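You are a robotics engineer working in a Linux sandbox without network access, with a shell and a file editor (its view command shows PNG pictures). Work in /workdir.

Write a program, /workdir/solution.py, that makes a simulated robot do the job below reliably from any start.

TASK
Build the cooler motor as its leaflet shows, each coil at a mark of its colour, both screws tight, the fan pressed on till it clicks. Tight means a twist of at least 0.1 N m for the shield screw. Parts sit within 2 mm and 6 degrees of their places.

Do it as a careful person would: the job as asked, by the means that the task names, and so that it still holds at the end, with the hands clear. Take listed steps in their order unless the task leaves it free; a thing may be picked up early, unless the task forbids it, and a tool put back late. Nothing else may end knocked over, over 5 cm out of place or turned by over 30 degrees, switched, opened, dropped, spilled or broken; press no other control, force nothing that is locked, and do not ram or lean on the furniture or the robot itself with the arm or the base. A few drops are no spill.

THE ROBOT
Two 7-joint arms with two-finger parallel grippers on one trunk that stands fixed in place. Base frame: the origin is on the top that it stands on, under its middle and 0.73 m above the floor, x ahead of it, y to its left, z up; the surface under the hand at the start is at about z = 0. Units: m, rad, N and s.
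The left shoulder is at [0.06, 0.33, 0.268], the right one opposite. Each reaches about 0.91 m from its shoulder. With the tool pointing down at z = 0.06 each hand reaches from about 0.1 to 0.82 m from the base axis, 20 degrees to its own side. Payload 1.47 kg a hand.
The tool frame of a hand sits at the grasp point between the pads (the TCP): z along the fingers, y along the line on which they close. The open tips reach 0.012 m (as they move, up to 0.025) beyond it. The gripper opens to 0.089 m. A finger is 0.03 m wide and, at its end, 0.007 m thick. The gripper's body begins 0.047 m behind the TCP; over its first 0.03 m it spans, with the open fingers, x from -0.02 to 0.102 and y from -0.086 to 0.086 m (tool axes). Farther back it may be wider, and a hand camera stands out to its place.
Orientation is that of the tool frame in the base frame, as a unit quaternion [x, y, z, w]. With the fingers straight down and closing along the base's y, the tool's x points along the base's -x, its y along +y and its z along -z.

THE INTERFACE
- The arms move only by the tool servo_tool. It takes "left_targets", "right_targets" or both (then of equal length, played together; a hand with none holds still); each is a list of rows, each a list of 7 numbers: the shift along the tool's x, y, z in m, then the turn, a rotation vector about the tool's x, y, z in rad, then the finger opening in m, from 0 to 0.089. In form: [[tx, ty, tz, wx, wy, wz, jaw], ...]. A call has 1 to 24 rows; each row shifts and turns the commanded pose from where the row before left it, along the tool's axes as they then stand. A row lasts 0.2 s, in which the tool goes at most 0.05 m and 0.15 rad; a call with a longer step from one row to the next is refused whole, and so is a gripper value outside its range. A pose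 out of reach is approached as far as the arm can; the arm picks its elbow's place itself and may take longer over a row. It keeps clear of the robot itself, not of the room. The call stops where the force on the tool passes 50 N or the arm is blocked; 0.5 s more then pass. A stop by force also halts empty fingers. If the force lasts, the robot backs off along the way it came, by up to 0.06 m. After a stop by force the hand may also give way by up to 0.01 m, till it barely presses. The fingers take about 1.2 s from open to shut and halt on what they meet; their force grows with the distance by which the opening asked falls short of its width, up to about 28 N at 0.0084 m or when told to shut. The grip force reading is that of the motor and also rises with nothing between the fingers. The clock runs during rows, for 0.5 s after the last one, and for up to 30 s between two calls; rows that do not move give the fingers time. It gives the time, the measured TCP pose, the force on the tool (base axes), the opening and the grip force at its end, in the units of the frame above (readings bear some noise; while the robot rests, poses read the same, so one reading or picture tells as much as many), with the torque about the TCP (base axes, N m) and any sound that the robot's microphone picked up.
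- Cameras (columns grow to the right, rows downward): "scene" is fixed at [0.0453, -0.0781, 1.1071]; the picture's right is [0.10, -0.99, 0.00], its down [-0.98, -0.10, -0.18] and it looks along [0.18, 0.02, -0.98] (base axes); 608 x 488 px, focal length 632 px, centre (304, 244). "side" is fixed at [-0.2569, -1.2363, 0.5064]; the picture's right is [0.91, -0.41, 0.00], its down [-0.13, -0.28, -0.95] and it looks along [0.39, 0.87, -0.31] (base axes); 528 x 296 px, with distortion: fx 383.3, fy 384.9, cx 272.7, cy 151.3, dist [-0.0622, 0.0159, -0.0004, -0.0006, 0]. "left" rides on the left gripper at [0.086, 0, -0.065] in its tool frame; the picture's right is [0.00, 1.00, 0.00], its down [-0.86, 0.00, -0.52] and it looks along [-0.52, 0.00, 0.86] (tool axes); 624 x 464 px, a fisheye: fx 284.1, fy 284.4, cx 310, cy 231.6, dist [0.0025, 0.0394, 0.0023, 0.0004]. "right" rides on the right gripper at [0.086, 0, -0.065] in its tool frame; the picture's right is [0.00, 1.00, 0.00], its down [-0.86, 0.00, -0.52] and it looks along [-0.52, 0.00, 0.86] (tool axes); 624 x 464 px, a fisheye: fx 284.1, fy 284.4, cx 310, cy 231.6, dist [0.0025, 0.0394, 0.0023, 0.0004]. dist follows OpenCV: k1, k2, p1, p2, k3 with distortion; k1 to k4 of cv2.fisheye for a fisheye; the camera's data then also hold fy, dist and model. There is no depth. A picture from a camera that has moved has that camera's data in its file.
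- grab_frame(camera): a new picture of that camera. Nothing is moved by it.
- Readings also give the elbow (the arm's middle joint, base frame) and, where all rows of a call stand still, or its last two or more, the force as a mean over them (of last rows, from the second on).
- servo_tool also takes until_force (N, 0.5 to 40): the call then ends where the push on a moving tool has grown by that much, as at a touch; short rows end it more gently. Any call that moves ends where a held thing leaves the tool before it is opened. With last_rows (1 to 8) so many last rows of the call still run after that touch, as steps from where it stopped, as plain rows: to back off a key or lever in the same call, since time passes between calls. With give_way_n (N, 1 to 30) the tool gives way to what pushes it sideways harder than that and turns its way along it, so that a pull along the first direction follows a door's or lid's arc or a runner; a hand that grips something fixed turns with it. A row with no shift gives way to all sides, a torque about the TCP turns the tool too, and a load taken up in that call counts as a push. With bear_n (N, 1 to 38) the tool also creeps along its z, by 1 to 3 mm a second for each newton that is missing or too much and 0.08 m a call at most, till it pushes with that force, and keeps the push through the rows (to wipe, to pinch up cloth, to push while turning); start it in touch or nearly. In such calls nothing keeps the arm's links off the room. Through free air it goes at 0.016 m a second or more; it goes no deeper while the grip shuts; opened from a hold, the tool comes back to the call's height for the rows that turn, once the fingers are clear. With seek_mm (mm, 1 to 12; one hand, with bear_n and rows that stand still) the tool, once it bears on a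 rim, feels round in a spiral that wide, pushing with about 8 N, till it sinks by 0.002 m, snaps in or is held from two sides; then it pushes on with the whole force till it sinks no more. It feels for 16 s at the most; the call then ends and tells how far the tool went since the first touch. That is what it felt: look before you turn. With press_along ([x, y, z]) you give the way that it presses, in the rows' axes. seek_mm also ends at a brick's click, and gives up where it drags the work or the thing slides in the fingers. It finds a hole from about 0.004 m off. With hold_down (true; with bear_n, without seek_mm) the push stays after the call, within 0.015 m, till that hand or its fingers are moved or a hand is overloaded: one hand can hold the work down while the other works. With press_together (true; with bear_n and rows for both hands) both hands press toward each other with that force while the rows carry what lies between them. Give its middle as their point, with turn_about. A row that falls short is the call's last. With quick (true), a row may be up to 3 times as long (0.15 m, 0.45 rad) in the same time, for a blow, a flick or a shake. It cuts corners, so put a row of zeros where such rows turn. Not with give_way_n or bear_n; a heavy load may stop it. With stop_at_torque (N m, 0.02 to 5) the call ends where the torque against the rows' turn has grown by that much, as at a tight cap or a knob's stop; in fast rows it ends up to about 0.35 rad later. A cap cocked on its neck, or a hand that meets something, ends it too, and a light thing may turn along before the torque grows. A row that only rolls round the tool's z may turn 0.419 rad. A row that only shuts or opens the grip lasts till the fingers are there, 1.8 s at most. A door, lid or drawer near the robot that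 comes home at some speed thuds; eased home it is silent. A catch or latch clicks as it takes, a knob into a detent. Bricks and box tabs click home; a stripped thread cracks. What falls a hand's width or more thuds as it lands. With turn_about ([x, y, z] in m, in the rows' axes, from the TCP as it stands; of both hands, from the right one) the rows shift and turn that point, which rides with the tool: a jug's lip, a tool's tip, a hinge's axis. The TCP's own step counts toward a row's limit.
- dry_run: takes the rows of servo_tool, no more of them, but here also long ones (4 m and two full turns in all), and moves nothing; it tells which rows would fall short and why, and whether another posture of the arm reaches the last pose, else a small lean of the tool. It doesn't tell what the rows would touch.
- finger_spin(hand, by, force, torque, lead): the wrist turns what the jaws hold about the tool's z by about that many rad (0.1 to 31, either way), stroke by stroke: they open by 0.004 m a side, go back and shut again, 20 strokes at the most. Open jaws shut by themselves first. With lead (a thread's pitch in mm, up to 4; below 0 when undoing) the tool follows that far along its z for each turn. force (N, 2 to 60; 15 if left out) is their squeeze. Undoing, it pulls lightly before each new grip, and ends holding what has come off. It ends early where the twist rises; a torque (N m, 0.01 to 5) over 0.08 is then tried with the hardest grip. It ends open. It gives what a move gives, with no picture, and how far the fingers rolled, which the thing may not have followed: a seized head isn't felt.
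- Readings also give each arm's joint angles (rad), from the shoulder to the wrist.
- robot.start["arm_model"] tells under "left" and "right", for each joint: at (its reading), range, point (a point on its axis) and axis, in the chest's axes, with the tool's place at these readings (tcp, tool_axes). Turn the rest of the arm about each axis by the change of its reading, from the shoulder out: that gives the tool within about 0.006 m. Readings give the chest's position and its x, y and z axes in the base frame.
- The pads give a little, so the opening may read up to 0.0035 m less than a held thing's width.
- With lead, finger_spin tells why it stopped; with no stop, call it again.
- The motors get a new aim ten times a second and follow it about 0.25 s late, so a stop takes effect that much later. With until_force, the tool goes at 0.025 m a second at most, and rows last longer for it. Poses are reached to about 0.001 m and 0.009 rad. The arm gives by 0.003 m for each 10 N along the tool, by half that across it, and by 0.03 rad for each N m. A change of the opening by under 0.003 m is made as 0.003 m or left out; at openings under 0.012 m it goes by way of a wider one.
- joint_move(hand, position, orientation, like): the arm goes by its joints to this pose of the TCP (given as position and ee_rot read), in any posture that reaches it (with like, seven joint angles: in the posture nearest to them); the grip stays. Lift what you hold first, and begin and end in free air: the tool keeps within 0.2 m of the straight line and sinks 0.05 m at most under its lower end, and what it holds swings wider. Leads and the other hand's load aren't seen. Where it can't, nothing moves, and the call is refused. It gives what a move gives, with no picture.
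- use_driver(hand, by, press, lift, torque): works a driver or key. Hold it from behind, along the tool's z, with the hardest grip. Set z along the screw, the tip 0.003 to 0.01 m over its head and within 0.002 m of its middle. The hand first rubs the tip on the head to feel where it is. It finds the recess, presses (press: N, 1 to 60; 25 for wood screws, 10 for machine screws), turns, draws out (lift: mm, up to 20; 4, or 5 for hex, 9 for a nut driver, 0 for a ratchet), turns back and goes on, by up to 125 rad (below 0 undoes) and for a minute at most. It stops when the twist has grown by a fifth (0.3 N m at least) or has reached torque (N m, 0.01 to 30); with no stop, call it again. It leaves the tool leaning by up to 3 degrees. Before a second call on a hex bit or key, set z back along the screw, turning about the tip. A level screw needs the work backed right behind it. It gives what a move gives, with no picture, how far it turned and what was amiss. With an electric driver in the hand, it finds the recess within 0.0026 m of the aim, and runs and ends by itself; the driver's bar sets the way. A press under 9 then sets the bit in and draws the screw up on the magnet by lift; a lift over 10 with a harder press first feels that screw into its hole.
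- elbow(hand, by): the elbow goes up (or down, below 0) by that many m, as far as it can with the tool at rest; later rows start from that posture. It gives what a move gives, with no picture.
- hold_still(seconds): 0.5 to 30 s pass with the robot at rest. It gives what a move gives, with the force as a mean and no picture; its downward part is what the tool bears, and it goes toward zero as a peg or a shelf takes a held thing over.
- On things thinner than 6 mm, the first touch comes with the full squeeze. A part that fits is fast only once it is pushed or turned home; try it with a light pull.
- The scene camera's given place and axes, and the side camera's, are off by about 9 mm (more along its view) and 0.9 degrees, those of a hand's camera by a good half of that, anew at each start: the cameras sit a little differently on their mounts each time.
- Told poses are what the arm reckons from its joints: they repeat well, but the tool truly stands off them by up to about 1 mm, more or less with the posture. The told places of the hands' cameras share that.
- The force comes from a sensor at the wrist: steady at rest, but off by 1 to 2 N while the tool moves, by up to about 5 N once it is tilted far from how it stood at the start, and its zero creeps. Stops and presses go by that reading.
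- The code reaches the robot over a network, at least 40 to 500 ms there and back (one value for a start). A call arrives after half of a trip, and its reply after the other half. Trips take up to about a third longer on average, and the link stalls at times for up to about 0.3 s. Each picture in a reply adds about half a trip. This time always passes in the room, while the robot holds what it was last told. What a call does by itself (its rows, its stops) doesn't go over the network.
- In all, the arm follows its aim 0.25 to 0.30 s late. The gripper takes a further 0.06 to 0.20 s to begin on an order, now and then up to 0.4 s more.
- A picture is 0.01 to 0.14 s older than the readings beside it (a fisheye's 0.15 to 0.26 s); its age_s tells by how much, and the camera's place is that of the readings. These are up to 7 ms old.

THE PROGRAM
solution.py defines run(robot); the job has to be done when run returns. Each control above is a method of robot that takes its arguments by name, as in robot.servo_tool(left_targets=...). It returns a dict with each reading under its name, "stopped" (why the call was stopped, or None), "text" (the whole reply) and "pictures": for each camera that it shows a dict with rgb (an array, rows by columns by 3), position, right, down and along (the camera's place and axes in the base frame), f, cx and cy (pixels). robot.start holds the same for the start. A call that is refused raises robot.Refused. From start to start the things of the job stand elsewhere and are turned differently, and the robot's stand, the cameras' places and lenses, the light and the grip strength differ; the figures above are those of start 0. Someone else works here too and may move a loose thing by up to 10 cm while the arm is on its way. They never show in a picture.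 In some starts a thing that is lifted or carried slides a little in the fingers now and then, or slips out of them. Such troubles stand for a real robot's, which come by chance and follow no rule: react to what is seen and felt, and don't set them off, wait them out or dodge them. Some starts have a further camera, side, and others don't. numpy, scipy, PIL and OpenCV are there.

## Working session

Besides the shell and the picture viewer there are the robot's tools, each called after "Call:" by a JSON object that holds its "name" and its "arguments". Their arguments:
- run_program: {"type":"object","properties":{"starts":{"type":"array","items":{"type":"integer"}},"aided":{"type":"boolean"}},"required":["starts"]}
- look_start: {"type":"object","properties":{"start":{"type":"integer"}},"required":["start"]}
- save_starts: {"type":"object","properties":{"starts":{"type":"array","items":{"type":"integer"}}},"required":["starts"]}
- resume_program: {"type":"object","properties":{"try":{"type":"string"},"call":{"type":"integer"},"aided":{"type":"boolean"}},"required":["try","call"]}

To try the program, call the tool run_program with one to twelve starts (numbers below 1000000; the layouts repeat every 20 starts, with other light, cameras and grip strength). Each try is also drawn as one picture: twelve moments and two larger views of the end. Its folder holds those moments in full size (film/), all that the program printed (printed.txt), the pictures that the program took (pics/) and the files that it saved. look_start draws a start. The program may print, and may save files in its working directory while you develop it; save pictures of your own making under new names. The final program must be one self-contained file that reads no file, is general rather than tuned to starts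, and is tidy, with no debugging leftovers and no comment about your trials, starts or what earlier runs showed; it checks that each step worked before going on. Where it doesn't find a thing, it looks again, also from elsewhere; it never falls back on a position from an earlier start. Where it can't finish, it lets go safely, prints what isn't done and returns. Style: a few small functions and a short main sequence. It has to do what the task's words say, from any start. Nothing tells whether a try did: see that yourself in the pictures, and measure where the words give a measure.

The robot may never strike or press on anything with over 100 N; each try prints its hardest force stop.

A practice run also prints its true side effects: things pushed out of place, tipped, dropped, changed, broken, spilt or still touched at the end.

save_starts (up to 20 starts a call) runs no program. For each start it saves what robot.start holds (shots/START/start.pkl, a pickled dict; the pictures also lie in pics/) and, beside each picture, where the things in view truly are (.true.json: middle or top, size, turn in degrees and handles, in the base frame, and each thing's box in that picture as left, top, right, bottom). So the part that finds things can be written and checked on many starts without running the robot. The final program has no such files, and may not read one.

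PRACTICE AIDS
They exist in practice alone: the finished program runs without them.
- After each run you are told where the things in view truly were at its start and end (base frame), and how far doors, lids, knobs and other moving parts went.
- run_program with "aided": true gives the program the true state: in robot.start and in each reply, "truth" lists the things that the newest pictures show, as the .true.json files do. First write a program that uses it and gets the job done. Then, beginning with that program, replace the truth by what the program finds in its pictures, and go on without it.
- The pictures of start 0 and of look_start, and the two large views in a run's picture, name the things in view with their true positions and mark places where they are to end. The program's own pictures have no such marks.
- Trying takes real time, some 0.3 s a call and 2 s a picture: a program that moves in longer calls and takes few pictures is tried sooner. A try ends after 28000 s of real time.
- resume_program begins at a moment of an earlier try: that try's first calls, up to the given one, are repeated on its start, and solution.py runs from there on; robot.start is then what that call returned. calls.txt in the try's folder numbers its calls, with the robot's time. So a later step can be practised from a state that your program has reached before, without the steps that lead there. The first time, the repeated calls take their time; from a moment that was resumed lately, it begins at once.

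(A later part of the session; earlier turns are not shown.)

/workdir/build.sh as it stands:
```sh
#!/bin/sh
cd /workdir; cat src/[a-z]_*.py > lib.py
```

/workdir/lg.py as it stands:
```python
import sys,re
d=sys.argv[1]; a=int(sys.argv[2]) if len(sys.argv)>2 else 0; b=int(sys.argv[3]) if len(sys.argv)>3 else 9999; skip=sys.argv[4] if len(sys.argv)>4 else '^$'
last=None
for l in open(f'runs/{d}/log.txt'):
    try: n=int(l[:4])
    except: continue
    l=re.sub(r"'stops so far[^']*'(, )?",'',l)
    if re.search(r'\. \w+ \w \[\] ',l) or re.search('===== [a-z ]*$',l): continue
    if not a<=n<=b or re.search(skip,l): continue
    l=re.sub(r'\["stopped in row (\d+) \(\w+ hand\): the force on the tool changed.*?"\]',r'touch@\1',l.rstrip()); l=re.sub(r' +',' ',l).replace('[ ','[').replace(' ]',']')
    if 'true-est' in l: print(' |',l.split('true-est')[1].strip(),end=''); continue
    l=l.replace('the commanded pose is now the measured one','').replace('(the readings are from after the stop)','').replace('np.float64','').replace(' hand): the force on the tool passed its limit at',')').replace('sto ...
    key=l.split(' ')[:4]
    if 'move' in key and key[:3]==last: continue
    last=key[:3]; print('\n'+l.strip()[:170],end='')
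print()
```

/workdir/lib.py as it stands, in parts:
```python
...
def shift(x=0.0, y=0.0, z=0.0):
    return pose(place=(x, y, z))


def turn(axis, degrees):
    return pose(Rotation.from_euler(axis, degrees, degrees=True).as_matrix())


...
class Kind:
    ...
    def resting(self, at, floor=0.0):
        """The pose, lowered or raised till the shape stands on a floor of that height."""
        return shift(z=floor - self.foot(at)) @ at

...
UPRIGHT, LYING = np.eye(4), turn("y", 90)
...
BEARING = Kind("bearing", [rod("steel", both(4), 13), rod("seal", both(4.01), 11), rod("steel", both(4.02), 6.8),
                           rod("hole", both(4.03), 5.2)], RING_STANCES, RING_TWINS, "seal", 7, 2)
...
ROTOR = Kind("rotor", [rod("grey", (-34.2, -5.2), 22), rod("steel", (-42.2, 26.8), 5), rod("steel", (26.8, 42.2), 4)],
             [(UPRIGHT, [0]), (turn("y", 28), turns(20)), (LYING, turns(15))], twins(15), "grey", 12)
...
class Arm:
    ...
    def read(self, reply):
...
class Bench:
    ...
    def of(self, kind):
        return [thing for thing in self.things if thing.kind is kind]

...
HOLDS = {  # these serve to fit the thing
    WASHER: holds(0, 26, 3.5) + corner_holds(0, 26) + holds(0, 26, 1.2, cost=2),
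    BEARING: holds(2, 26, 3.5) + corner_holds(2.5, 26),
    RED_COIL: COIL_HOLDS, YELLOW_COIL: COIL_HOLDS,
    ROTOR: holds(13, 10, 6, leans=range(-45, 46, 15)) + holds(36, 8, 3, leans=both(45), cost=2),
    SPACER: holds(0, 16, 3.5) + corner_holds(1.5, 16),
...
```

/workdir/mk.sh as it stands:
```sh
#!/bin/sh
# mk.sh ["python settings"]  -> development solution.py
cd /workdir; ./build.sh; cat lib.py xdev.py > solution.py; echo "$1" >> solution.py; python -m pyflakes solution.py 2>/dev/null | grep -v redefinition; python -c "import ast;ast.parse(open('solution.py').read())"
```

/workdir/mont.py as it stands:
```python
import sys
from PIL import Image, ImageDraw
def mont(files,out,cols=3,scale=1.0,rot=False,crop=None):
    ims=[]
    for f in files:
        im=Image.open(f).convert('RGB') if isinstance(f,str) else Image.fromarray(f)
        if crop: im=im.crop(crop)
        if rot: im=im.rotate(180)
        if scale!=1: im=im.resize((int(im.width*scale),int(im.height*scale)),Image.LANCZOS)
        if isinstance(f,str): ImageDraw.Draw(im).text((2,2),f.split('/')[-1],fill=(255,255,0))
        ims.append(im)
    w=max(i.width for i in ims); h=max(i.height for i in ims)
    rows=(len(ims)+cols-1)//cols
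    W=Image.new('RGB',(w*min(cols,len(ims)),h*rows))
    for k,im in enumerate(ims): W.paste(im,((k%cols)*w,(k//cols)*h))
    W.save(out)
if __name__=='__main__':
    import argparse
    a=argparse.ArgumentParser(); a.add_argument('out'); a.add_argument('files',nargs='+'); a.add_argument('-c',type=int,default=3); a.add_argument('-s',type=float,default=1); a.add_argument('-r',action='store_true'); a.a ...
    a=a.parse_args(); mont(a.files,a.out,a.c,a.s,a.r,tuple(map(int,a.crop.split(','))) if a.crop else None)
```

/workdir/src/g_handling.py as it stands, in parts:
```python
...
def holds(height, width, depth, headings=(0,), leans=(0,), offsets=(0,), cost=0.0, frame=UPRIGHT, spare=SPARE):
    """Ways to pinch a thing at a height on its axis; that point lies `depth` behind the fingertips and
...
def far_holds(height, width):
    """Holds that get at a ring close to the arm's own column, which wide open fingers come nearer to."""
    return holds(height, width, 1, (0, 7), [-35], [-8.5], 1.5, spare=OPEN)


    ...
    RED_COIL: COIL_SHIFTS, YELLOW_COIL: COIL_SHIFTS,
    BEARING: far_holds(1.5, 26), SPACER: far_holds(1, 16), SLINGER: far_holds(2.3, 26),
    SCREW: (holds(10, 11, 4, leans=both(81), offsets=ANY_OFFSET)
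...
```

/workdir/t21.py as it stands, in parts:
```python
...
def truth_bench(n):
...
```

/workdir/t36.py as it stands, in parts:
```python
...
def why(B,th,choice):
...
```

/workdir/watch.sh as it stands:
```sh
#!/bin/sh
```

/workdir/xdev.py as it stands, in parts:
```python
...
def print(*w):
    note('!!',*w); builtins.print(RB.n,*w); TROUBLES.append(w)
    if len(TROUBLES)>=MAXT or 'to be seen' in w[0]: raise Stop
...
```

```bash
cd /workdir; cat > t40.py <<'E'
from t36 import *
B,H=truth_bench(16); th=B.of(ROTOR)[0]; print(th.at.round(3))
why(B,th,HOLDS[ROTOR])
B,H=truth_bench(3); th=B.of(ROTOR)[0]
for a in (0,90,180,270):
    th.at=ROTOR.resting(shift(.33,0.15,0)@turn('z',a)@LYING); print(a,th.at[:3,2].round(2),th.place)
    why(B,th,HOLDS[ROTOR])
th.at=ROTOR.resting(shift(.33,0.15,0)); print('up'); why(B,th,HOLDS[ROTOR])
E
python t40.py 2>&1 | cut -c1-200 | head -80
```

```text
[[-0.     1.    -0.017  0.352]
 [-0.    -0.017 -1.    -0.398]
 [-1.     0.     0.     0.022]
 [ 0.     0.     0.     1.   ]]
r cost2.5 low7.2 spare200.8 room30.0 c0.7 h0.3 z[ 0.01  0.71 -0.71] cam89 True
r cost1.7 low6.0 spare201.3 room30.0 c1.0 h0.5 z[ 0.02  0.87 -0.5 ] cam89 True
r cost1.7 low-38.5 spare200.0 room30.0 c0.2 h0.2 z[ 0.02  0.87 -0.5 ] cam-91 True
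r cost2.5 low-7.7 spare199.0 room30.0 c0.2 h0.2 z[ 0.01  0.71 -0.71] cam-91 True
r cost4.5 low9.3 spare210.7 room30.0 c0.7 h0.3 z[ 0.01  0.71 -0.71] cam89 True
r cost4.5 low-5.6 spare208.5 room30.0 c0.2 h0.2 z[ 0.01  0.71 -0.71] cam-91 True
0 [1. 0. 0.] [0.33  0.15  0.022]
l cost2.5 low7.2 spare247.7 room1.1 c1.0 h0.8 z[-0.71 -0.   -0.71] cam180 True
r cost2.5 low7.2 spare131.7 room1.1 c0.6 h0.7 z[-0.71 -0.   -0.71] cam180 True
l cost1.7 low6.0 spare249.2 room-42.1 c1.1 h0.9 z[-0.87  0.   -0.5 ] cam180 True
l cost1.7 low-38.5 spare245.7 room-42.1 c0.1 h0.1 z[-0.87 -0.   -0.5 ] cam0 True
l cost2.5 low-7.7 spare242.8 room-6.1 c0.1 h0.1 z[-0.71 -0.   -0.71] cam0 True
r cost2.5 low-7.7 spare131.7 room-6.1 c0.5 h0.7 z[-0.71 -0.   -0.71] cam0 True
l cost4.5 low9.3 spare270.0 room-2.2 c1.0 h0.9 z[-0.71 -0.   -0.71] cam180 True
r cost4.5 low9.3 spare153.4 room-2.2 c1.1 h1.3 z[-0.71 -0.   -0.71] cam180 True
l cost4.5 low-5.6 spare265.0 room-26.7 c0.1 h0.1 z[-0.71 -0.   -0.71] cam0 True
r cost4.5 low-5.6 spare153.4 room-26.7 c1.0 h1.2 z[-0.71 -0.   -0.71] cam0 True
90 [0. 1. 0.] [0.33  0.15  0.022]
l cost2.5 low7.2 spare206.6 room-0.2 c0.8 h0.7 z[-0.   -0.71 -0.71] cam-90 True
l cost1.7 low6.0 spare205.7 room-1.5 c1.4 h0.7 z[-0.   -0.87 -0.5 ] cam-90 True
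l cost1.7 low-38.5 spare207.8 room-6.5 c0.4 h0.5 z[-0.   -0.87 -0.5 ] cam90 True
l cost2.5 low-7.7 spare209.6 room-6.1 c0.6 h0.6 z[-0.   -0.71 -0.71] cam90 True
l cost4.5 low9.3 spare194.9 room-3.7 c0.8 h0.6 z[-0.   -0.71 -0.71] cam-90 True
l cost4.5 low-5.6 spare197.6 room-3.7 c0.6 h0.5 z[-0.   -0.71 -0.71] cam90 True
180 [-1.  0.  0.] [0.33  0.15  0.022]
l cost2.5 low7.2 spare202.5 room-4.4 c1.6 hinf z[ 0.71 -0.   -0.71] cam-0 True
r cost2.5 low7.2 spare-23.0 room-4.4 c0.5 h0.4 z[ 0.71 -0.   -0.71] cam-0 True
r cost1.7 low6.0 spare-33.4 room-4.9 c0.6 h0.5 z[ 0.87 -0.   -0.5 ] cam-0 True
l cost1.7 low-38.5 spare204.3 room-4.9 c1.2 hinf z[ 0.87  0.   -0.5 ] cam180 True
r cost1.7 low-38.5 spare-33.4 room-4.9 c0.5 h0.4 z[ 0.87  0.   -0.5 ] cam180 True
l cost2.5 low-7.7 spare207.1 room-4.4 c1.2 hinf z[ 0.71  0.   -0.71] cam180 True
r cost2.5 low-7.7 spare-23.0 room-4.4 c0.4 h0.4 z[ 0.71  0.   -0.71] cam180 True
l cost4.5 low9.3 spare183.4 room-0.1 c1.7 hinf z[ 0.71 -0.   -0.71] cam-0 True
r cost4.5 low9.3 spare-30.3 room-0.1 c0.5 h0.4 z[ 0.71 -0.   -0.71] cam-0 True
l cost4.5 low-5.6 spare187.8 room-0.1 c1.4 hinf z[ 0.71  0.   -0.71] cam180 True
r cost4.5 low-5.6 spare-30.3 room-0.1 c0.4 h0.4 z[ 0.71  0.   -0.71] cam180 True
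270 [-0. -1.  0.] [0.33  0.15  0.022]
l cost2.5 low7.2 spare171.6 room-4.1 c0.7 h0.4 z[ 0.    0.71 -0.71] cam90 True
r cost2.5 low7.2 spare124.8 room-4.1 c0.7 h0.6 z[ 0.    0.71 -0.71] cam90 True
l cost1.7 low6.0 spare142.2 room-4.9 c0.9 h0.6 z[ 0.    0.87 -0.5 ] cam90 True
r cost1.7 low6.0 spare126.6 room-4.9 c1.3 h0.7 z[ 0.    0.87 -0.5 ] cam90 True
l cost1.7 low-38.5 spare142.2 room-4.5 c0.2 h0.2 z[ 0.    0.87 -0.5 ] cam-90 True
r cost1.7 low-38.5 spare126.6 room-4.5 c0.7 h0.6 z[ 0.    0.87 -0.5 ] cam-90 True
l cost2.5 low-7.7 spare171.6 room-4.4 c0.2 h0.2 z[ 0.    0.71 -0.71] cam-90 True
r cost2.5 low-7.7 spare124.8 room-4.4 c0.6 h0.5 z[ 0.    0.71 -0.71] cam-90 True
l cost4.5 low9.3 spare154.0 room-4.8 c0.7 h0.4 z[ 0.    0.71 -0.71] cam90 True
r cost4.5 low9.3 spare140.6 room-4.8 c0.7 h0.6 z[ 0.    0.71 -0.71] cam90 True
l cost4.5 low-5.6 spare154.0 room-4.8 c0.1 h0.1 z[ 0.    0.71 -0.71] cam-90 True
r cost4.5 low-5.6 spare140.6 room-4.8 c0.6 h0.5 z[ 0.    0.71 -0.71] cam-90 True
up
l cost2.5 low25.5 spare224.6 room15.7 c0.2 h0.2 z[-0.61 -0.35 -0.71] cam30 True
r cost2.5 low25.5 spare118.4 room14.3 c1.2 hinf z[-0.68 -0.18 -0.71] cam15 True
l cost1.7 low42.5 spare220.7 room15.5 c0.2 h0.2 z[-0.35 -0.35 -0.87] cam45 True
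r cost1.7 low42.5 spare111.4 room15.5 c0.5 h0.9 z[-0.35 -0.35 -0.87] cam45 True
l cost0.8 low45.5 spare219.9 room13.4 c0.2 h0.2 z[ 0.18  0.18 -0.97] cam-135 True
r cost0.8 low45.5 spare103.2 room13.4 c0.3 h0.4 z[ 0.18  0.18 -0.97] cam-135 True
l cost0.0 low49.2 spare220.6 room13.4 c0.1 h0.1 z[-0.  0. -1.] cam-135 True
r cost0.0 low49.2 spare103.2 room13.4 c0.8 h0.8 z[-0.  0. -1.] cam-135 True
l cost0.8 low45.5 spare218.6 room13.0 c0.2 h0.2 z[ 0.18  0.18 -0.97] cam45 True
r cost0.8 low45.5 spare103.2 room13.0 c0.1 h0.1 z[ 0.18  0.18 -0.97] cam45 True
l cost1.7 low42.5 spare222.1 room15.5 c0.3 h0.3 z[-0.35 -0.35 -0.87] cam-135 True
r cost1.7 low42.5 spare107.4 room15.5 c1.5 h1.8 z[-0.35 -0.35 -0.87] cam-135 True
l cost2.5 low40.4 spare222.7 room16.9 c0.4 h0.3 z[-0.5  -0.5  -0.71] cam-135 True
r cost2.5 low40.4 spare120.7 room12.4 c0.3 h0.5 z[-0.71  0.   -0.71] cam-180 True
l cost4.5 low50.6 spare237.8 room30.0 c0.1 h0.1 z[-0.68  0.18 -0.71] cam-15 True
r cost4.5 low50.6 spare124.2 room30.0 c0.2 h0.2 z[-0.68  0.18 -0.71] cam-15 True
l cost4.5 low65.5 spare212.0 room30.0 c1.2 h1.2 z[ 0.18 -0.68 -0.71] cam-75 True
r cost4.5 low65.5 spare122.5 room30.0 c0.4 h0.5 z[-0.71  0.   -0.71] cam-180 True
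```

```bash
cd /workdir; python - <<'E'
p='src/g_handling.py'; s=open(p).read()
s=s.replace("""    BEARING: far_holds(1.5, 26),""","""    ROTOR: (holds(-20, 44, 8, leans=(-120, -90, -62, 62, 90, 120), cost=0.5)
            + holds(13, 10, 6, leans=(-90, -62, 62, 90), cost=1)),
    BEARING: far_holds(1.5, 26),""")
open(p,'w').write(s)
E
./build.sh; timeout 500 python t39.py rotor 2,1 5 2>&1 | cut -c1-200 | head -20; grep -n "^KK" dev.py | head -3
```

```text
2 [ 0.08 -0.18] r0.15 <r10/45 0s
2 [ 0.14 -0.15] r0.20 <r44/30 z0.0> <l10/60 8s
2 [ 0.49 -0.21] r0.45 <r10/60 0s
2 [0.09 0.04] r0.29 FAIL neither hand 21s
2 [ 0.18 -0.11] r0.26 <l44/0 z0.0> <l10/45 5s
1 [ 0.15 -0.26] r0.12 <r10/24 0s
1 [ 0.49 -0.23] r0.44 <r10/28 1s
1 [ 0.49 -0.21] r0.45 <r10/28 1s
1 [0.1  0.05] r0.28 <l10/17 2s
1 [ 0.41 -0.5 ] r0.39 <r10/28 0s
51:KK={k.name:k for k in KINDS+(LEAFLET,)}
```

```bash
cd /workdir; ./mk.sh "STOP=99; MAXT=8"; pgrep -f watch.sh || (nohup ./watch.sh >> top.txt 2>&1 &) ; free -m
```

```text
12870
               total        used        free      shared  buff/cache   available
Mem:            3984         364        3502          13         340        3619
Swap:              0           0           0
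```

Call:
{"name": "run_program", "arguments": {"starts": [0,2,5,7,10,13,16,18], "aided": true}}

```text
start 0: the program ran to its end; ended at 1076 s after 437 calls; force stops 0; side effects: none; picture: runs/029_start0/film.png
truly, at the start (base frame, m): blued spring washer middle [0.24, -0.272, 0.015], turned -90.0 degrees; sealed motor bearing middle [0.24, -0.327, 0.018], turned -90.0 degrees; red pole coil middle [0.259, 0.05, 0.02], turned -99.0 degrees; yellow pole coil middle [0.316, 0.023, 0.02], turned -43.0 degrees; red pole coil middle [0.092, 0.008, 0.02], turned -97.0 degrees; yellow pole coil middle [0.289, 0.103, 0.02], turned -35.0 degrees; red pole coil middle [0.155, 0.179, 0.02], turned -37.0 degrees; yellow pole coil middle [0.307, 0.202, 0.02], turned -12.0 degrees; red pole coil middle [0.163, 0.232, 0.02], turned 83.0 degrees; yellow pole coil middle [0.224, 0.175, 0.02], turned -178.0 degrees; cage rotor middle [0.527, -0.387, 0.042], turned -80.0 degrees; brass rotor spacer middle [0.171, -0.457, 0.005], turned -79.0 degrees; sealed motor bearing middle [0.24, -0.383, 0.018], turned -90.0 degrees; upper motor shield middle [0.435, 0.075, 0.013], turned -10.0 degrees; black water slinger middle [0.483, -0.156, 0.003], turned -38.0 degrees; shield screw middle [0.334, -0.278, 0.004], turned 94.0 degrees
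truly, at the end (base frame, m): sealed motor bearing middle [0.24, -0.327, 0.018], turned -90.0 degrees; red pole coil middle [0.388, -0.09, 0.03], turned -3.0 degrees; yellow pole coil middle [0.378, -0.065, 0.03], turned 46.0 degrees; red pole coil middle [0.354, -0.126, 0.03], turned -92.0 degrees; yellow pole coil middle [0.329, -0.116, 0.03], turned -137.0 degrees; red pole coil middle [0.353, -0.055, 0.03], turned 94.0 degrees; yellow pole coil middle [0.378, -0.116, 0.03], turned -45.0 degrees; red pole coil middle [0.317, -0.091, 0.03], turned -178.0 degrees; yellow pole coil middle [0.328, -0.066, 0.03], turned 137.0 degrees; cage rotor middle [0.527, -0.387, 0.042], turned -80.0 degrees; brass rotor spacer middle [0.171, -0.457, 0.005], turned -79.0 degrees; sealed motor bearing middle [0.352, -0.091, 0.011], turned -40.0 degrees; upper motor shield middle [0.435, 0.075, 0.013], turned -10.0 degrees; black water slinger middle [0.483, -0.156, 0.003], turned -38.0 degrees; shield screw middle [0.334, -0.278, 0.004], turned 94.0 degrees; shield screw middle [0.396, -0.454, 0.004], turned 149.0 degrees
192 the red coil is not where it was; trying again
425 the rotor lies otherwise than it seemed; trying again
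427 the rotor lies otherwise than it seemed; trying again
429 the rotor lies otherwise than it seemed; trying again
431 the rotor lies otherwise than it seemed; trying again
433 the rotor lies otherwise than it seemed; trying again
435 the rotor lies otherwise than it seemed; trying again
437 the rotor lies otherwise than it seemed; trying again
calls 437 t 1075.1 real 1640

start 2: the program ran to its end; ended at 919 s after 376 calls; force stops 1, the hardest at 50 N; side effects: none; picture: runs/029_start2/film.png
truly, at the start (base frame, m): blued spring washer middle [0.24, -0.172, 0.015], turned -90.0 degrees; sealed motor bearing middle [0.24, -0.227, 0.018], turned -90.0 degrees; red pole coil middle [0.095, 0.012, 0.02], turned -175.0 degrees; yellow pole coil middle [0.315, 0.139, 0.02], turned 35.0 degrees; red pole coil middle [0.201, 0.061, 0.02], turned 92.0 degrees; yellow pole coil middle [0.251, 0.21, 0.02], turned 17.0 degrees; red pole coil middle [0.135, 0.133, 0.02], turned 54.0 degrees; yellow pole coil middle [0.255, 0.146, 0.02], turned -119.0 degrees; red pole coil middle [0.204, 0.364, 0.02], turned -127.0 degrees; yellow pole coil middle [0.393, 0.289, 0.02], turned -18.0 degrees; cage rotor middle [0.168, -0.107, 0.042], turned -63.0 degrees; brass rotor spacer middle [0.227, 0.01, 0.005], turned 99.0 degrees; sealed motor bearing middle [0.24, -0.283, 0.018], turned -90.0 degrees; upper motor shield middle [0.435, 0.175, 0.013], turned -10.0 degrees; black water slinger middle [0.466, -0.048, 0.003], turned -112.0 degrees; shield screw middle [0.498, -0.203, 0.004], turned 91.0 degrees
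truly, at the end (base frame, m): blued spring washer middle [0.355, 0.01, 0.006], turned 145.0 degrees; sealed motor bearing middle [0.355, 0.01, 0.011], turned -166.0 degrees; red pole coil middle [0.32, 0.01, 0.03], turned -178.0 degrees; yellow pole coil middle [0.315, 0.139, 0.02], turned 35.0 degrees; red pole coil middle [0.229, 0.103, 0.014], turned 61.0 degrees; yellow pole coil middle [0.251, 0.21, 0.02], turned 17.0 degrees; red pole coil middle [0.355, 0.046, 0.03], turned 91.0 degrees; yellow pole coil middle [0.255, 0.146, 0.02], turned -119.0 degrees; red pole coil middle [0.204, 0.364, 0.02], turned -127.0 degrees; yellow pole coil middle [0.393, 0.289, 0.02], turned -18.0 degrees; cage rotor middle [0.168, -0.107, 0.042], turned -63.0 degrees; brass rotor spacer middle [0.227, 0.01, 0.005], turned 99.0 degrees; sealed motor bearing middle [0.24, -0.283, 0.018], turned -90.0 degrees; upper motor shield middle [0.435, 0.175, 0.013], turned -10.0 degrees; black water slinger middle [0.466, -0.048, 0.003], turned -112.0 degrees; shield screw middle [0.498, -0.203, 0.004], turned 91.0 degrees
125 the red coil slipped out; trying again
250 the red coil is not where it was; trying again
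267 the red coil is not where it was; trying again
376 no red coil is to be seen; trying again
calls 376 t 918.1 real 1293

start 5: the program ran to its end; ended at 805 s after 385 calls; force stops 0; side effects: none; picture: runs/029_start5/film.png
truly, at the start (base frame, m): blued spring washer middle [0.24, -0.272, 0.015], turned -90.0 degrees; sealed motor bearing middle [0.24, -0.327, 0.018], turned -90.0 degrees; red pole coil middle [0.193, -0.042, 0.02], turned 144.0 degrees; yellow pole coil middle [0.208, 0.027, 0.02], turned 1.0 degrees; red pole coil middle [0.124, 0.042, 0.02], turned 85.0 degrees; yellow pole coil middle [0.293, 0.123, 0.02], turned -5.0 degrees; red pole coil middle [0.173, 0.129, 0.02], turned 72.0 degrees; yellow pole coil middle [0.357, 0.221, 0.02], turned 56.0 degrees; red pole coil middle [0.205, 0.29, 0.02], turned -133.0 degrees; yellow pole coil middle [0.297, 0.253, 0.02], turned -162.0 degrees; cage rotor middle [0.484, -0.213, 0.042], turned -71.0 degrees; brass rotor spacer middle [0.139, -0.109, 0.005], turned 88.0 degrees; sealed motor bearing middle [0.24, -0.383, 0.018], turned -90.0 degrees; upper motor shield middle [0.435, 0.075, 0.013], turned -10.0 degrees; black water slinger middle [0.104, -0.256, 0.003], turned -31.0 degrees; shield screw middle [0.408, -0.282, 0.004], turned 33.0 degrees
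truly, at the end (base frame, m): sealed motor bearing middle [0.355, -0.09, 0.011], turned -44.0 degrees; red pole coil middle [0.319, -0.09, 0.03], turned -179.0 degrees; yellow pole coil middle [0.33, -0.065, 0.03], turned 135.0 degrees; red pole coil middle [0.39, -0.09, 0.03], turned 0.0 degrees; yellow pole coil middle [0.38, -0.065, 0.03], turned 46.0 degrees; red pole coil middle [0.355, -0.055, 0.03], turned 90.0 degrees; yellow pole coil middle [0.379, -0.115, 0.03], turned -43.0 degrees; red pole coil middle [0.355, -0.126, 0.03], turned -90.0 degrees; yellow pole coil middle [0.33, -0.115, 0.03], turned -135.0 degrees; cage rotor middle [0.484, -0.213, 0.042], turned -71.0 degrees; brass rotor spacer middle [0.139, -0.109, 0.005], turned 88.0 degrees; sealed motor bearing middle [0.24, -0.383, 0.018], turned -90.0 degrees; upper motor shield middle [0.435, 0.075, 0.013], turned -10.0 degrees; black water slinger middle [0.104, -0.256, 0.003], turned -31.0 degrees; shield screw middle [0.408, -0.282, 0.004], turned 33.0 degrees; shield screw middle [0.519, -0.362, 0.004], turned -14.0 degrees
360 the rotor lies otherwise than it seemed; trying again
364 the rotor lies otherwise than it seemed; trying again
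367 the rotor lies otherwise than it seemed; trying again
369 the rotor lies otherwise than it seemed; trying again
371 the rotor lies otherwise than it seemed; trying again
376 the rotor lies otherwise than it seemed; trying again
379 the rotor lies otherwise than it seemed; trying again
385 the rotor lies otherwise than it seemed
calls 385 t 804.9 real 1334

start 7: the program ran to its end; ended at 949 s after 411 calls; force stops 1, the hardest at 50 N; side effects: none; picture: runs/029_start7/film.png
truly, at the start (base frame, m): blued spring washer middle [0.24, -0.172, 0.015], turned -90.0 degrees; sealed motor bearing middle [0.24, -0.227, 0.018], turned -90.0 degrees; red pole coil middle [0.265, 0.163, 0.02], turned 106.0 degrees; yellow pole coil middle [0.221, 0.115, 0.02], turned 79.0 degrees; red pole coil middle [0.142, 0.247, 0.02], turned -167.0 degrees; yellow pole coil middle [0.298, 0.216, 0.02], turned -20.0 degrees; red pole coil middle [0.221, 0.255, 0.02], turned 50.0 degrees; yellow pole coil middle [0.331, 0.307, 0.02], turned 112.0 degrees; red pole coil middle [0.18, 0.328, 0.02], turned 40.0 degrees; yellow pole coil middle [0.345, 0.415, 0.02], turned 157.0 degrees; cage rotor middle [0.236, -0.065, 0.042], turned 137.0 degrees; brass rotor spacer middle [0.299, -0.281, 0.005], turned 107.0 degrees; sealed motor bearing middle [0.24, -0.283, 0.018], turned -90.0 degrees; upper motor shield middle [0.435, 0.175, 0.013], turned -10.0 degrees; black water slinger middle [0.167, -0.055, 0.003], turned -138.0 degrees; shield screw middle [0.587, -0.228, 0.004], turned -80.0 degrees
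truly, at the end (base frame, m): sealed motor bearing middle [0.24, -0.227, 0.018], turned -90.0 degrees; red pole coil middle [0.319, 0.012, 0.03], turned -180.0 degrees; yellow pole coil middle [0.329, 0.037, 0.03], turned 135.0 degrees; red pole coil middle [0.39, 0.011, 0.03], turned 0.0 degrees; yellow pole coil middle [0.379, -0.013, 0.03], turned -46.0 degrees; red pole coil middle [0.354, -0.024, 0.03], turned -89.0 degrees; yellow pole coil middle [0.329, -0.014, 0.03], turned -136.0 degrees; red pole coil middle [0.355, 0.047, 0.03], turned 90.0 degrees; yellow pole coil middle [0.38, 0.036, 0.03], turned 45.0 degrees; cage rotor middle [0.236, -0.065, 0.042], turned 137.0 degrees; brass rotor spacer middle [0.299, -0.281, 0.005], turned 107.0 degrees; sealed motor bearing middle [0.354, 0.011, 0.011], turned -66.0 degrees; upper motor shield middle [0.435, 0.175, 0.013], turned -10.0 degrees; black water slinger middle [0.167, -0.055, 0.003], turned -138.0 degrees; shield screw middle [0.587, -0.228, 0.004], turned -80.0 degrees; shield screw middle [0.607, -0.325, 0.004], turned -2.0 degrees
394 the rotor lies otherwise than it seemed; trying again
398 the rotor lies otherwise than it seemed; trying again
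400 the rotor lies otherwise than it seemed; trying again
402 the rotor lies otherwise than it seemed; trying again
404 the rotor lies otherwise than it seemed; trying again
407 the rotor lies otherwise than it seemed; trying again
409 the rotor lies otherwise than it seemed; trying again
411 the rotor lies otherwise than it seemed
calls 411 t 948.9 real 1485

start 10: the program ran to its end; ended at 1009 s after 393 calls; force stops 0; side effects: none; picture: runs/029_start10/film.png
truly, at the start (base frame, m): blued spring washer middle [0.24, -0.172, 0.015], turned -90.0 degrees; sealed motor bearing middle [0.24, -0.227, 0.018], turned -90.0 degrees; red pole coil middle [0.217, 0.041, 0.02], turned -93.0 degrees; yellow pole coil middle [0.255, 0.127, 0.02], turned -30.0 degrees; red pole coil middle [0.103, 0.206, 0.02], turned -152.0 degrees; yellow pole coil middle [0.218, 0.19, 0.02], turned 129.0 degrees; red pole coil middle [0.242, 0.26, 0.02], turned 125.0 degrees; yellow pole coil middle [0.302, 0.261, 0.02], turned -1.0 degrees; red pole coil middle [0.257, 0.397, 0.02], turned -57.0 degrees; yellow pole coil middle [0.3, 0.335, 0.02], turned -42.0 degrees; cage rotor middle [0.119, -0.158, 0.038], turned 131.0 degrees; brass rotor spacer middle [0.341, -0.121, 0.005], turned 34.0 degrees; sealed motor bearing middle [0.24, -0.283, 0.018], turned -90.0 degrees; upper motor shield middle [0.425, 0.183, 0.013], turned -8.0 degrees; black water slinger middle [0.144, -0.188, 0.003], turned -8.0 degrees; shield screw middle [0.357, -0.167, 0.004], turned 120.0 degrees
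truly, at the end (base frame, m): blued spring washer middle [0.355, 0.01, 0.006], turned 147.0 degrees; sealed motor bearing middle [0.355, 0.01, 0.011], turned -170.0 degrees; red pole coil middle [0.319, 0.01, 0.03], turned 179.0 degrees; yellow pole coil middle [0.255, 0.127, 0.02], turned -30.0 degrees; red pole coil middle [0.103, 0.206, 0.02], turned -152.0 degrees; yellow pole coil middle [0.218, 0.19, 0.02], turned 129.0 degrees; red pole coil middle [0.355, 0.045, 0.03], turned 90.0 degrees; yellow pole coil middle [0.302, 0.261, 0.02], turned -1.0 degrees; red pole coil middle [0.355, -0.026, 0.03], turned -90.0 degrees; yellow pole coil middle [0.3, 0.335, 0.02], turned -42.0 degrees; cage rotor middle [0.119, -0.158, 0.038], turned 131.0 degrees; brass rotor spacer middle [0.341, -0.121, 0.005], turned 34.0 degrees; sealed motor bearing middle [0.24, -0.283, 0.018], turned -90.0 degrees; upper motor shield middle [0.425, 0.183, 0.013], turned -8.0 degrees; black water slinger middle [0.144, -0.188, 0.003], turned -8.0 degrees; shield screw middle [0.357, -0.167, 0.004], turned 120.0 degrees
267 the red coil is not where it was; trying again
283 the red coil is not where it was; trying again
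393 no red coil is to be seen; trying again
calls 393 t 1008.1 real 1364

start 13: the program ran to its end; ended at 773 s after 346 calls; force stops 0; side effects: none; picture: runs/029_start13/film.png
truly, at the start (base frame, m): blued spring washer middle [0.24, -0.472, 0.015], turned -90.0 degrees; sealed motor bearing middle [0.24, -0.527, 0.018], turned -90.0 degrees; red pole coil middle [0.17, -0.189, 0.02], turned 124.0 degrees; yellow pole coil middle [0.313, -0.15, 0.02], turned -6.0 degrees; red pole coil middle [0.245, -0.195, 0.02], turned 0.0 degrees; yellow pole coil middle [0.316, -0.105, 0.02], turned -1.0 degrees; red pole coil middle [0.354, 0.019, 0.02], turned -2.0 degrees; yellow pole coil middle [0.256, -0.089, 0.02], turned 37.0 degrees; red pole coil middle [0.063, -0.105, 0.02], turned -104.0 degrees; yellow pole coil middle [0.207, 0.081, 0.02], turned 175.0 degrees; cage rotor middle [0.153, -0.587, 0.042], turned 118.0 degrees; brass rotor spacer middle [0.211, -0.092, 0.005], turned -95.0 degrees; sealed motor bearing middle [0.24, -0.583, 0.018], turned -90.0 degrees; upper motor shield middle [0.435, -0.125, 0.013], turned -10.0 degrees; black water slinger middle [0.259, -0.336, 0.003], turned 55.0 degrees; shield screw middle [0.296, -0.396, 0.004], turned 50.0 degrees
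truly, at the end (base frame, m): blued spring washer middle [0.357, -0.284, 0.006], turned -1.0 degrees; sealed motor bearing middle [0.24, -0.527, 0.018], turned -90.0 degrees; red pole coil middle [0.136, -0.169, 0.014], turned 162.0 degrees; yellow pole coil middle [0.313, -0.15, 0.02], turned -6.0 degrees; red pole coil middle [0.356, -0.249, 0.03], turned 91.0 degrees; yellow pole coil middle [0.316, -0.105, 0.02], turned -1.0 degrees; red pole coil middle [0.392, -0.284, 0.03], turned -1.0 degrees; yellow pole coil middle [0.256, -0.089, 0.02], turned 37.0 degrees; red pole coil middle [0.321, -0.285, 0.03], turned -180.0 degrees; yellow pole coil middle [0.207, 0.081, 0.02], turned 175.0 degrees; cage rotor middle [0.153, -0.587, 0.042], turned 118.0 degrees; brass rotor spacer middle [0.211, -0.092, 0.005], turned -95.0 degrees; sealed motor bearing middle [0.357, -0.285, 0.011], turned 3.0 degrees; upper motor shield middle [0.435, -0.125, 0.013], turned -10.0 degrees; black water slinger middle [0.259, -0.336, 0.003], turned 55.0 degrees; shield screw middle [0.296, -0.396, 0.004], turned 50.0 degrees
161 the motor is not where it was; trying again
190 the red coil slipped out; trying again
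346 no red coil is to be seen; trying again
calls 346 t 773.3 real 1253

start 16: the program ran to its end; ended at 828 s after 330 calls; force stops 0; side effects: none; picture: runs/029_start16/film.png
truly, at the start (base frame, m): blued spring washer middle [0.24, -0.272, 0.015], turned -90.0 degrees; sealed motor bearing middle [0.24, -0.327, 0.018], turned -90.0 degrees; red pole coil middle [0.171, -0.034, 0.02], turned -93.0 degrees; yellow pole coil middle [0.185, -0.083, 0.02], turned -164.0 degrees; red pole coil middle [0.284, 0.032, 0.02], turned 22.0 degrees; yellow pole coil middle [0.314, 0.114, 0.02], turned -29.0 degrees; red pole coil middle [0.206, 0.102, 0.02], turned -5.0 degrees; yellow pole coil middle [0.208, 0.159, 0.02], turned 6.0 degrees; red pole coil middle [0.183, 0.327, 0.02], turned 11.0 degrees; yellow pole coil middle [0.163, 0.258, 0.02], turned 157.0 degrees; cage rotor middle [0.352, -0.398, 0.022], turned -91.0 degrees; brass rotor spacer middle [0.187, 0.017, 0.005], turned -112.0 degrees; sealed motor bearing middle [0.24, -0.383, 0.018], turned -90.0 degrees; upper motor shield middle [0.433, 0.08, 0.013], turned -11.0 degrees; black water slinger middle [0.229, -0.019, 0.003], turned -7.0 degrees; shield screw middle [0.319, -0.244, 0.004], turned -1.0 degrees
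truly, at the end (base frame, m): blued spring washer middle [0.353, -0.095, 0.006], turned -129.0 degrees; sealed motor bearing middle [0.24, -0.327, 0.018], turned -90.0 degrees; red pole coil middle [0.389, -0.098, 0.03], turned -2.0 degrees; yellow pole coil middle [0.185, -0.083, 0.02], turned -164.0 degrees; red pole coil middle [0.351, -0.13, 0.03], turned -98.0 degrees; yellow pole coil middle [0.314, 0.114, 0.02], turned -29.0 degrees; red pole coil middle [0.357, -0.059, 0.03], turned 85.0 degrees; yellow pole coil middle [0.208, 0.159, 0.02], turned 6.0 degrees; red pole coil middle [0.183, 0.327, 0.02], turned 11.0 degrees; yellow pole coil middle [0.163, 0.258, 0.02], turned 157.0 degrees; cage rotor middle [0.352, -0.398, 0.022], turned -91.0 degrees; brass rotor spacer middle [0.187, 0.017, 0.005], turned -112.0 degrees; sealed motor bearing middle [0.354, -0.094, 0.011], turned -33.0 degrees; upper motor shield middle [0.433, 0.08, 0.013], turned -11.0 degrees; black water slinger middle [0.229, -0.019, 0.003], turned -7.0 degrees; shield screw middle [0.319, -0.244, 0.004], turned -1.0 degrees
156 the motor is not where it was; trying again
207 the red coil is not where it was; trying again
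224 the red coil is not where it was; trying again
330 no red coil is to be seen; trying again
calls 330 t 827.1 real 1276

start 18: the program ran to its end; ended at 980 s after 416 calls; force stops 0; side effects: none; picture: runs/029_start18/film.png
truly, at the start (base frame, m): blued spring washer middle [0.24, -0.272, 0.015], turned -90.0 degrees; sealed motor bearing middle [0.239, -0.327, 0.018], turned -91.0 degrees; red pole coil middle [0.204, 0.021, 0.02], turned -64.0 degrees; yellow pole coil middle [0.276, 0.013, 0.02], turned -1.0 degrees; red pole coil middle [0.218, 0.128, 0.02], turned 112.0 degrees; yellow pole coil middle [0.396, 0.078, 0.02], turned -7.0 degrees; red pole coil middle [0.205, 0.192, 0.02], turned -9.0 degrees; yellow pole coil middle [0.317, 0.077, 0.02], turned 6.0 degrees; red pole coil middle [0.254, 0.351, 0.02], turned 11.0 degrees; yellow pole coil middle [0.302, 0.254, 0.02], turned 108.0 degrees; cage rotor middle [0.475, -0.16, 0.042], turned -70.0 degrees; brass rotor spacer middle [0.111, -0.263, 0.005], turned -45.0 degrees; sealed motor bearing middle [0.24, -0.383, 0.018], turned -90.0 degrees; upper motor shield middle [0.173, -0.127, 0.013], turned -25.0 degrees; black water slinger middle [0.487, -0.289, 0.003], turned -58.0 degrees; shield screw middle [0.39, -0.318, 0.004], turned -42.0 degrees
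truly, at the end (base frame, m): sealed motor bearing middle [0.239, -0.327, 0.018], turned -91.0 degrees; red pole coil middle [0.354, -0.125, 0.03], turned -88.0 degrees; yellow pole coil middle [0.329, -0.116, 0.03], turned -134.0 degrees; red pole coil middle [0.354, -0.054, 0.03], turned 91.0 degrees; yellow pole coil middle [0.379, -0.065, 0.03], turned 46.0 degrees; red pole coil middle [0.318, -0.091, 0.03], turned 178.0 degrees; yellow pole coil middle [0.379, -0.115, 0.03], turned -44.0 degrees; red pole coil middle [0.39, -0.09, 0.03], turned 0.0 degrees; yellow pole coil middle [0.328, -0.065, 0.03], turned 134.0 degrees; cage rotor middle [0.475, -0.16, 0.042], turned -70.0 degrees; brass rotor spacer middle [0.111, -0.263, 0.005], turned -45.0 degrees; sealed motor bearing middle [0.353, -0.09, 0.011], turned -33.0 degrees; upper motor shield middle [0.173, -0.127, 0.013], turned -25.0 degrees; black water slinger middle [0.487, -0.289, 0.003], turned -58.0 degrees; shield screw middle [0.39, -0.318, 0.004], turned -42.0 degrees; shield screw middle [0.398, -0.459, 0.004], turned -49.0 degrees
147 the red coil is not where it was; trying again
401 the fingers met something at the rotor; trying again
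404 the rotor lies otherwise than it seemed; trying again
406 the rotor lies otherwise than it seemed; trying again
410 the rotor lies otherwise than it seemed; trying again
412 the rotor lies otherwise than it seemed; trying again
414 the rotor lies otherwise than it seemed; trying again
416 the rotor lies otherwise than it seemed; trying again
calls 416 t 979.9 real 1525
```

```bash
cd /workdir; python lg.py 029_start0 415 440 | cut -c1-200 | head -50; python lg.py 029_start18 392 406 | cut -c1-200 | head -40
```

```text
419 . servo_tool l touch@13 [0.4 0.5 0.5]
419 proud 0.2
420 ===== job 11 t 1041.0 real 1599 cpu 242
421 move rotor 0.8 ('right', 0.0)
425 confirm rotor 0.5 [3.7 -0. -1.7 -0.8 26.6 -2.2] | [-2.1 -0.2 1.5] yaw -80.0 -11 tilt 0
425 !! the rotor lies otherwise than it seemed; trying again
425 move rotor 1.0 ('right', 0.0)
427 confirm rotor 0.71 [-3.8 -0.3 1.7 1.4 -26.6 4.8] | [1.7 0.2 -0.2] yaw -80.0 10 tilt 0
427 !! the rotor lies otherwise than it seemed; trying again
427 move rotor 0.6 ('right', 0.0)
429 confirm rotor 0.55 [-3.3 0.8 -1.7 -2.6 -26.9 -7.] | [4.9 -0.6 1.5] yaw -80.0 4 tilt 0
429 !! the rotor lies otherwise than it seemed; trying again
429 move rotor 1.1 ('right', 0.0)
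431 confirm rotor 0.79 [2.4 0.1 1.7 4.8 26.6 -2.4] | [2.6 -0.7 -0.2] yaw -80.0 -15 tilt 0
431 !! the rotor lies otherwise than it seemed; trying again
431 move rotor 0.6 ('right', 0.0)
433 confirm rotor 0.54 [0. 3.8 -1.7 -25.8 -6.2 3.1] | [2.5 -4.5 1.5] yaw -80.0 -23 tilt 0
433 !! the rotor lies otherwise than it seemed; trying again
433 move rotor 1.4 ('right', 0.0)
435 confirm rotor 0.84 [1.7 -3.3 1.7 25.5 7.4 2.3] | [0.8 -1.2 -0.2] yaw -80.0 111 tilt 0
435 !! the rotor lies otherwise than it seemed; trying again
435 move rotor 0.7 ('right', 0.0)
437 confirm rotor 0.55 [-3.9 0.3 -1.7 -5.5 -25.4 1.] | [4.7 -1.6 1.5] yaw -80.0 -56 tilt 0
437 !! the rotor lies otherwise than it seemed; trying again

392 move rotor 1.5 ('left', 0.0)
396 confirm rotor 0.59 [1.7 -2.1 0. 0.6 1.9 -3.] | [1.5 -4. 1.5] yaw -70.0 -67 tilt 0
399 confirm rotor 0.59 [-2.4 -1.2 0. 11.7 -12.1 10.9] | [3.9 -2.8 1.5] yaw -70.0 -63 tilt 0
401 . servo_tool l touch@13 [1.4 -0.7 -0.4]
401 !! the fingers met something at the rotor; trying again
402 move rotor 1.4 ('left', 0.0)
404 confirm rotor 0.78 [3.3 -3.5 1.7 9.2 26. -2.9] | [0.6 0.7 -0.2] yaw -70.0 -17 tilt 0
404 !! the rotor lies otherwise than it seemed; trying again
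404 move rotor 0.6 ('left', 0.0)
406 confirm rotor 0.6 [3.1 0.3 -1.7 11. 24.4 5.7] | [-2.5 0.4 1.5] yaw -70.0 -44 tilt 0
406 !! the rotor lies otherwise than it seemed; trying again
406 move rotor 1.7 ('right', 0.0)
```

```bash
cd /workdir; python lg.py 029_start10 255 290 | cut -c1-200 | head -50; ls runs/029_start10 | head -20
```

```text
260 red coil 2 [(0.103, 0.207, 0.49)]
260 move red coil inf None
264 confirm red coil 0.39 [0.2 0.6 0. 0. 0. 2.2] | [-0.1 -1.7 0.] yaw -152.0 -153 tilt 0 | [-0.1 -1.7 0.] yaw -152.0 -153 tilt 0
267 !! the red coil is not where it was; trying again
276 red coil 1 [(0.102, 0.207, 0.37)]
276 move red coil inf None
280 confirm red coil 0.37 [0.4 1.1 0. 0. -0. -0.9] | [0.1 -2. -0.] yaw -152.0 -153 tilt 0 | [0.1 -2. -0.] yaw -152.0 -153 tilt 0
283 !! the red coil is not where it was; trying again
calls.txt
film
film.png
log.txt
pics
printed.txt
snap0.jpg
solution.py
states.pkl
views.pkl
```

View /workdir/runs/029_start10/snap0.jpg

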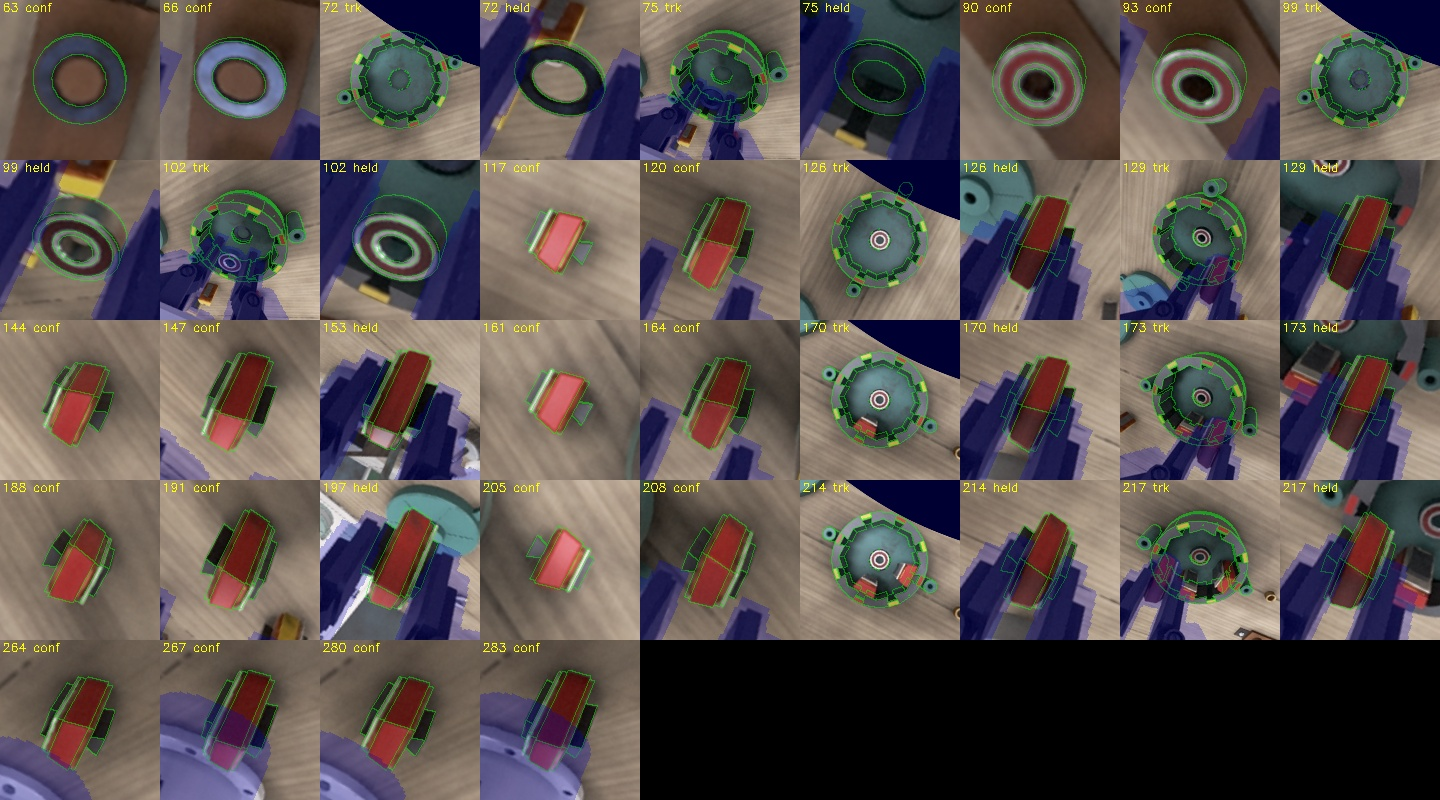

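```bash
cd /workdir; cat dev.py | cut -c1-260
```

```text
from lib import *
import pickle, time
from mont import mont
np.set_printoptions(precision=4,suppress=True,linewidth=170)
MOUNT=pose(Rotation.from_euler('zxy',[90,0,-31.1],degrees=True).as_matrix(),(0.086,0,-0.0645))
D2={'l':np.array([-.0012,-.0023,.0079,-.0034,.0035,.0039]),'r':np.array([-.0025,-.0034,-.0027,-.007,-.0047,.009])}
def load(f,d):
    pic=pickle.load(open(f if f.endswith('.pkl') else f+'.pkl','rb'))
    return View(pic,told_pose(pic)@inverse(MOUNT),pic['gap'],d)
def overlay(v,kind,at,n=300,pad=1.15,lines=True,gain=1.4,extra=()):
    p=Patch(v,at[:3,3],pad*kind.radius+0.003,n); im=np.clip(255*(np.maximum(p.rgb,0)/255)**(1/gain),0,255).astype(np.uint8)
    if lines:
      for k,a in ((kind,at),*extra):
        f=k.regions[p.draw(k.solids,a)[1]]; e=(f!=np.roll(f,1,0))|(f!=np.roll(f,1,1)); im[e]=(im[e]*0.4+np.array([0,255,0])*0.6)
      im[~p.free]=im[~p.free]//2+np.array([0,0,70],np.uint8)
    return np.ascontiguousarray(im[::-1,::-1])
def txt(im,s,y=12):
    cv2.putText(im,s,(2,y),0,0.42,(255,255,0),1); return im
KN={'washer':WASHER,'bearing':BEARING,'red pole':RED_COIL,'yellow pole':YELLOW_COIL,'rotor spacer':SPACER,'cage rotor':ROTOR,'motor shield':SHIELD,'shield screw':SCREW,'slinger':SLINGER,'fan':FAN,'screwdriver':DRIVER,'frame':HOUSING,'leaflet':LEAFLET}
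def kind_of(t):
    return next((k for n,k in KN.items() if n in t['name']),None)
def true_pose(t):
    k=kind_of(t); y=t['yaw']
    if k in (SHIELD,HOUSING,LEAFLET): y+=90
    at=shift(*t['centre'])@turn('z',y)
    if k is DRIVER: at=at@k.stances[0][0]
    return at
def dataset(d):
    data,truth,model=pickle.load(open(f'runs/{d}/data.pkl','rb')); return data,truth
def views_of(data,off):
    return [View(pic,told_pose(pic)@inverse(MOUNT),gap,off[side]) for tag,side,pic,tool,gap,tr in data]
class Fake:
    def __init__(s,n): s.start=pickle.load(open(f'/workdir/shots/{n%40}/start.pkl','rb'))
def survey_of(d):
    n=int(d.split('start')[1]); B=Bench(Fake(n)); data,off,things=pickle.load(open(f'runs/{d}/survey.pkl','rb')); vs=[]
    for side,pic,tool,q,q2,gap in data:
        A=B.arms[side=='right']; O=B.other(A); A.angles,O.angles=q,q2; O.tool=O.chain(q2[None])[0][0]
        vs.append(View(pic,tool,gap,off[side],A.links(False)+O.links(True))); vs[-1].side=side
    return B,vs,things
def masked(v):
    im=v.rgb.astype(np.uint8).copy(); im[v.free==0]=im[v.free==0]//2+np.array([0,0,90],np.uint8); return im
import json,glob
def all_truth(n):
    out=[]
    for m in (n%20,n%20+20):
      for f in glob.glob(f'/workdir/shots/{m}/pics/*.true.json'):
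        t=json.load(open(f)); t=t if isinstance(t,list) else t['things']
        for x in t:
            if kind_of(x) and not any(o['name']==x['name'] and length(np.subtract(o['centre'],x['centre']))<.006 for o in out): out.append(x)
    return out
KK={k.name:k for k in KINDS+(LEAFLET,)}
def run_views(d,pick=lambda n:True):
    out=[]
    for n,side,pic,tool,off,free,things in pickle.load(open(f'/workdir/runs/{d}/views.pkl','rb')):
        if not pick(n): continue
        pic=dict(pic,rgb=cv2.imdecode(pic['rgb'],1)); v=View(pic,tool,0.089,off); v.free=np.unpackbits(free).reshape(v.free.shape); v.n,v.side=n,side
        v.things=[Thing(KK[k],*r) for k,*r in things]; out.append(v)
    return out
def run_bench(d,job):
    st=next(s for s in pickle.load(open(f'/workdir/runs/{d}/states.pkl','rb')) if s['done']==job)
    B=Bench(Fake(int(d.split('start')[1]))); B.things=[Thing(KK[n],*r) for n,*r in st['things']]; B.area=st['area']; B.marks={KK[n]:v for n,v in st['marks'].items()}
    for a,x,h in zip(B.arms,st['arms'],st['held']): a.__dict__.update(x); a.held=None if h is None else B.things[h]
    return B
```

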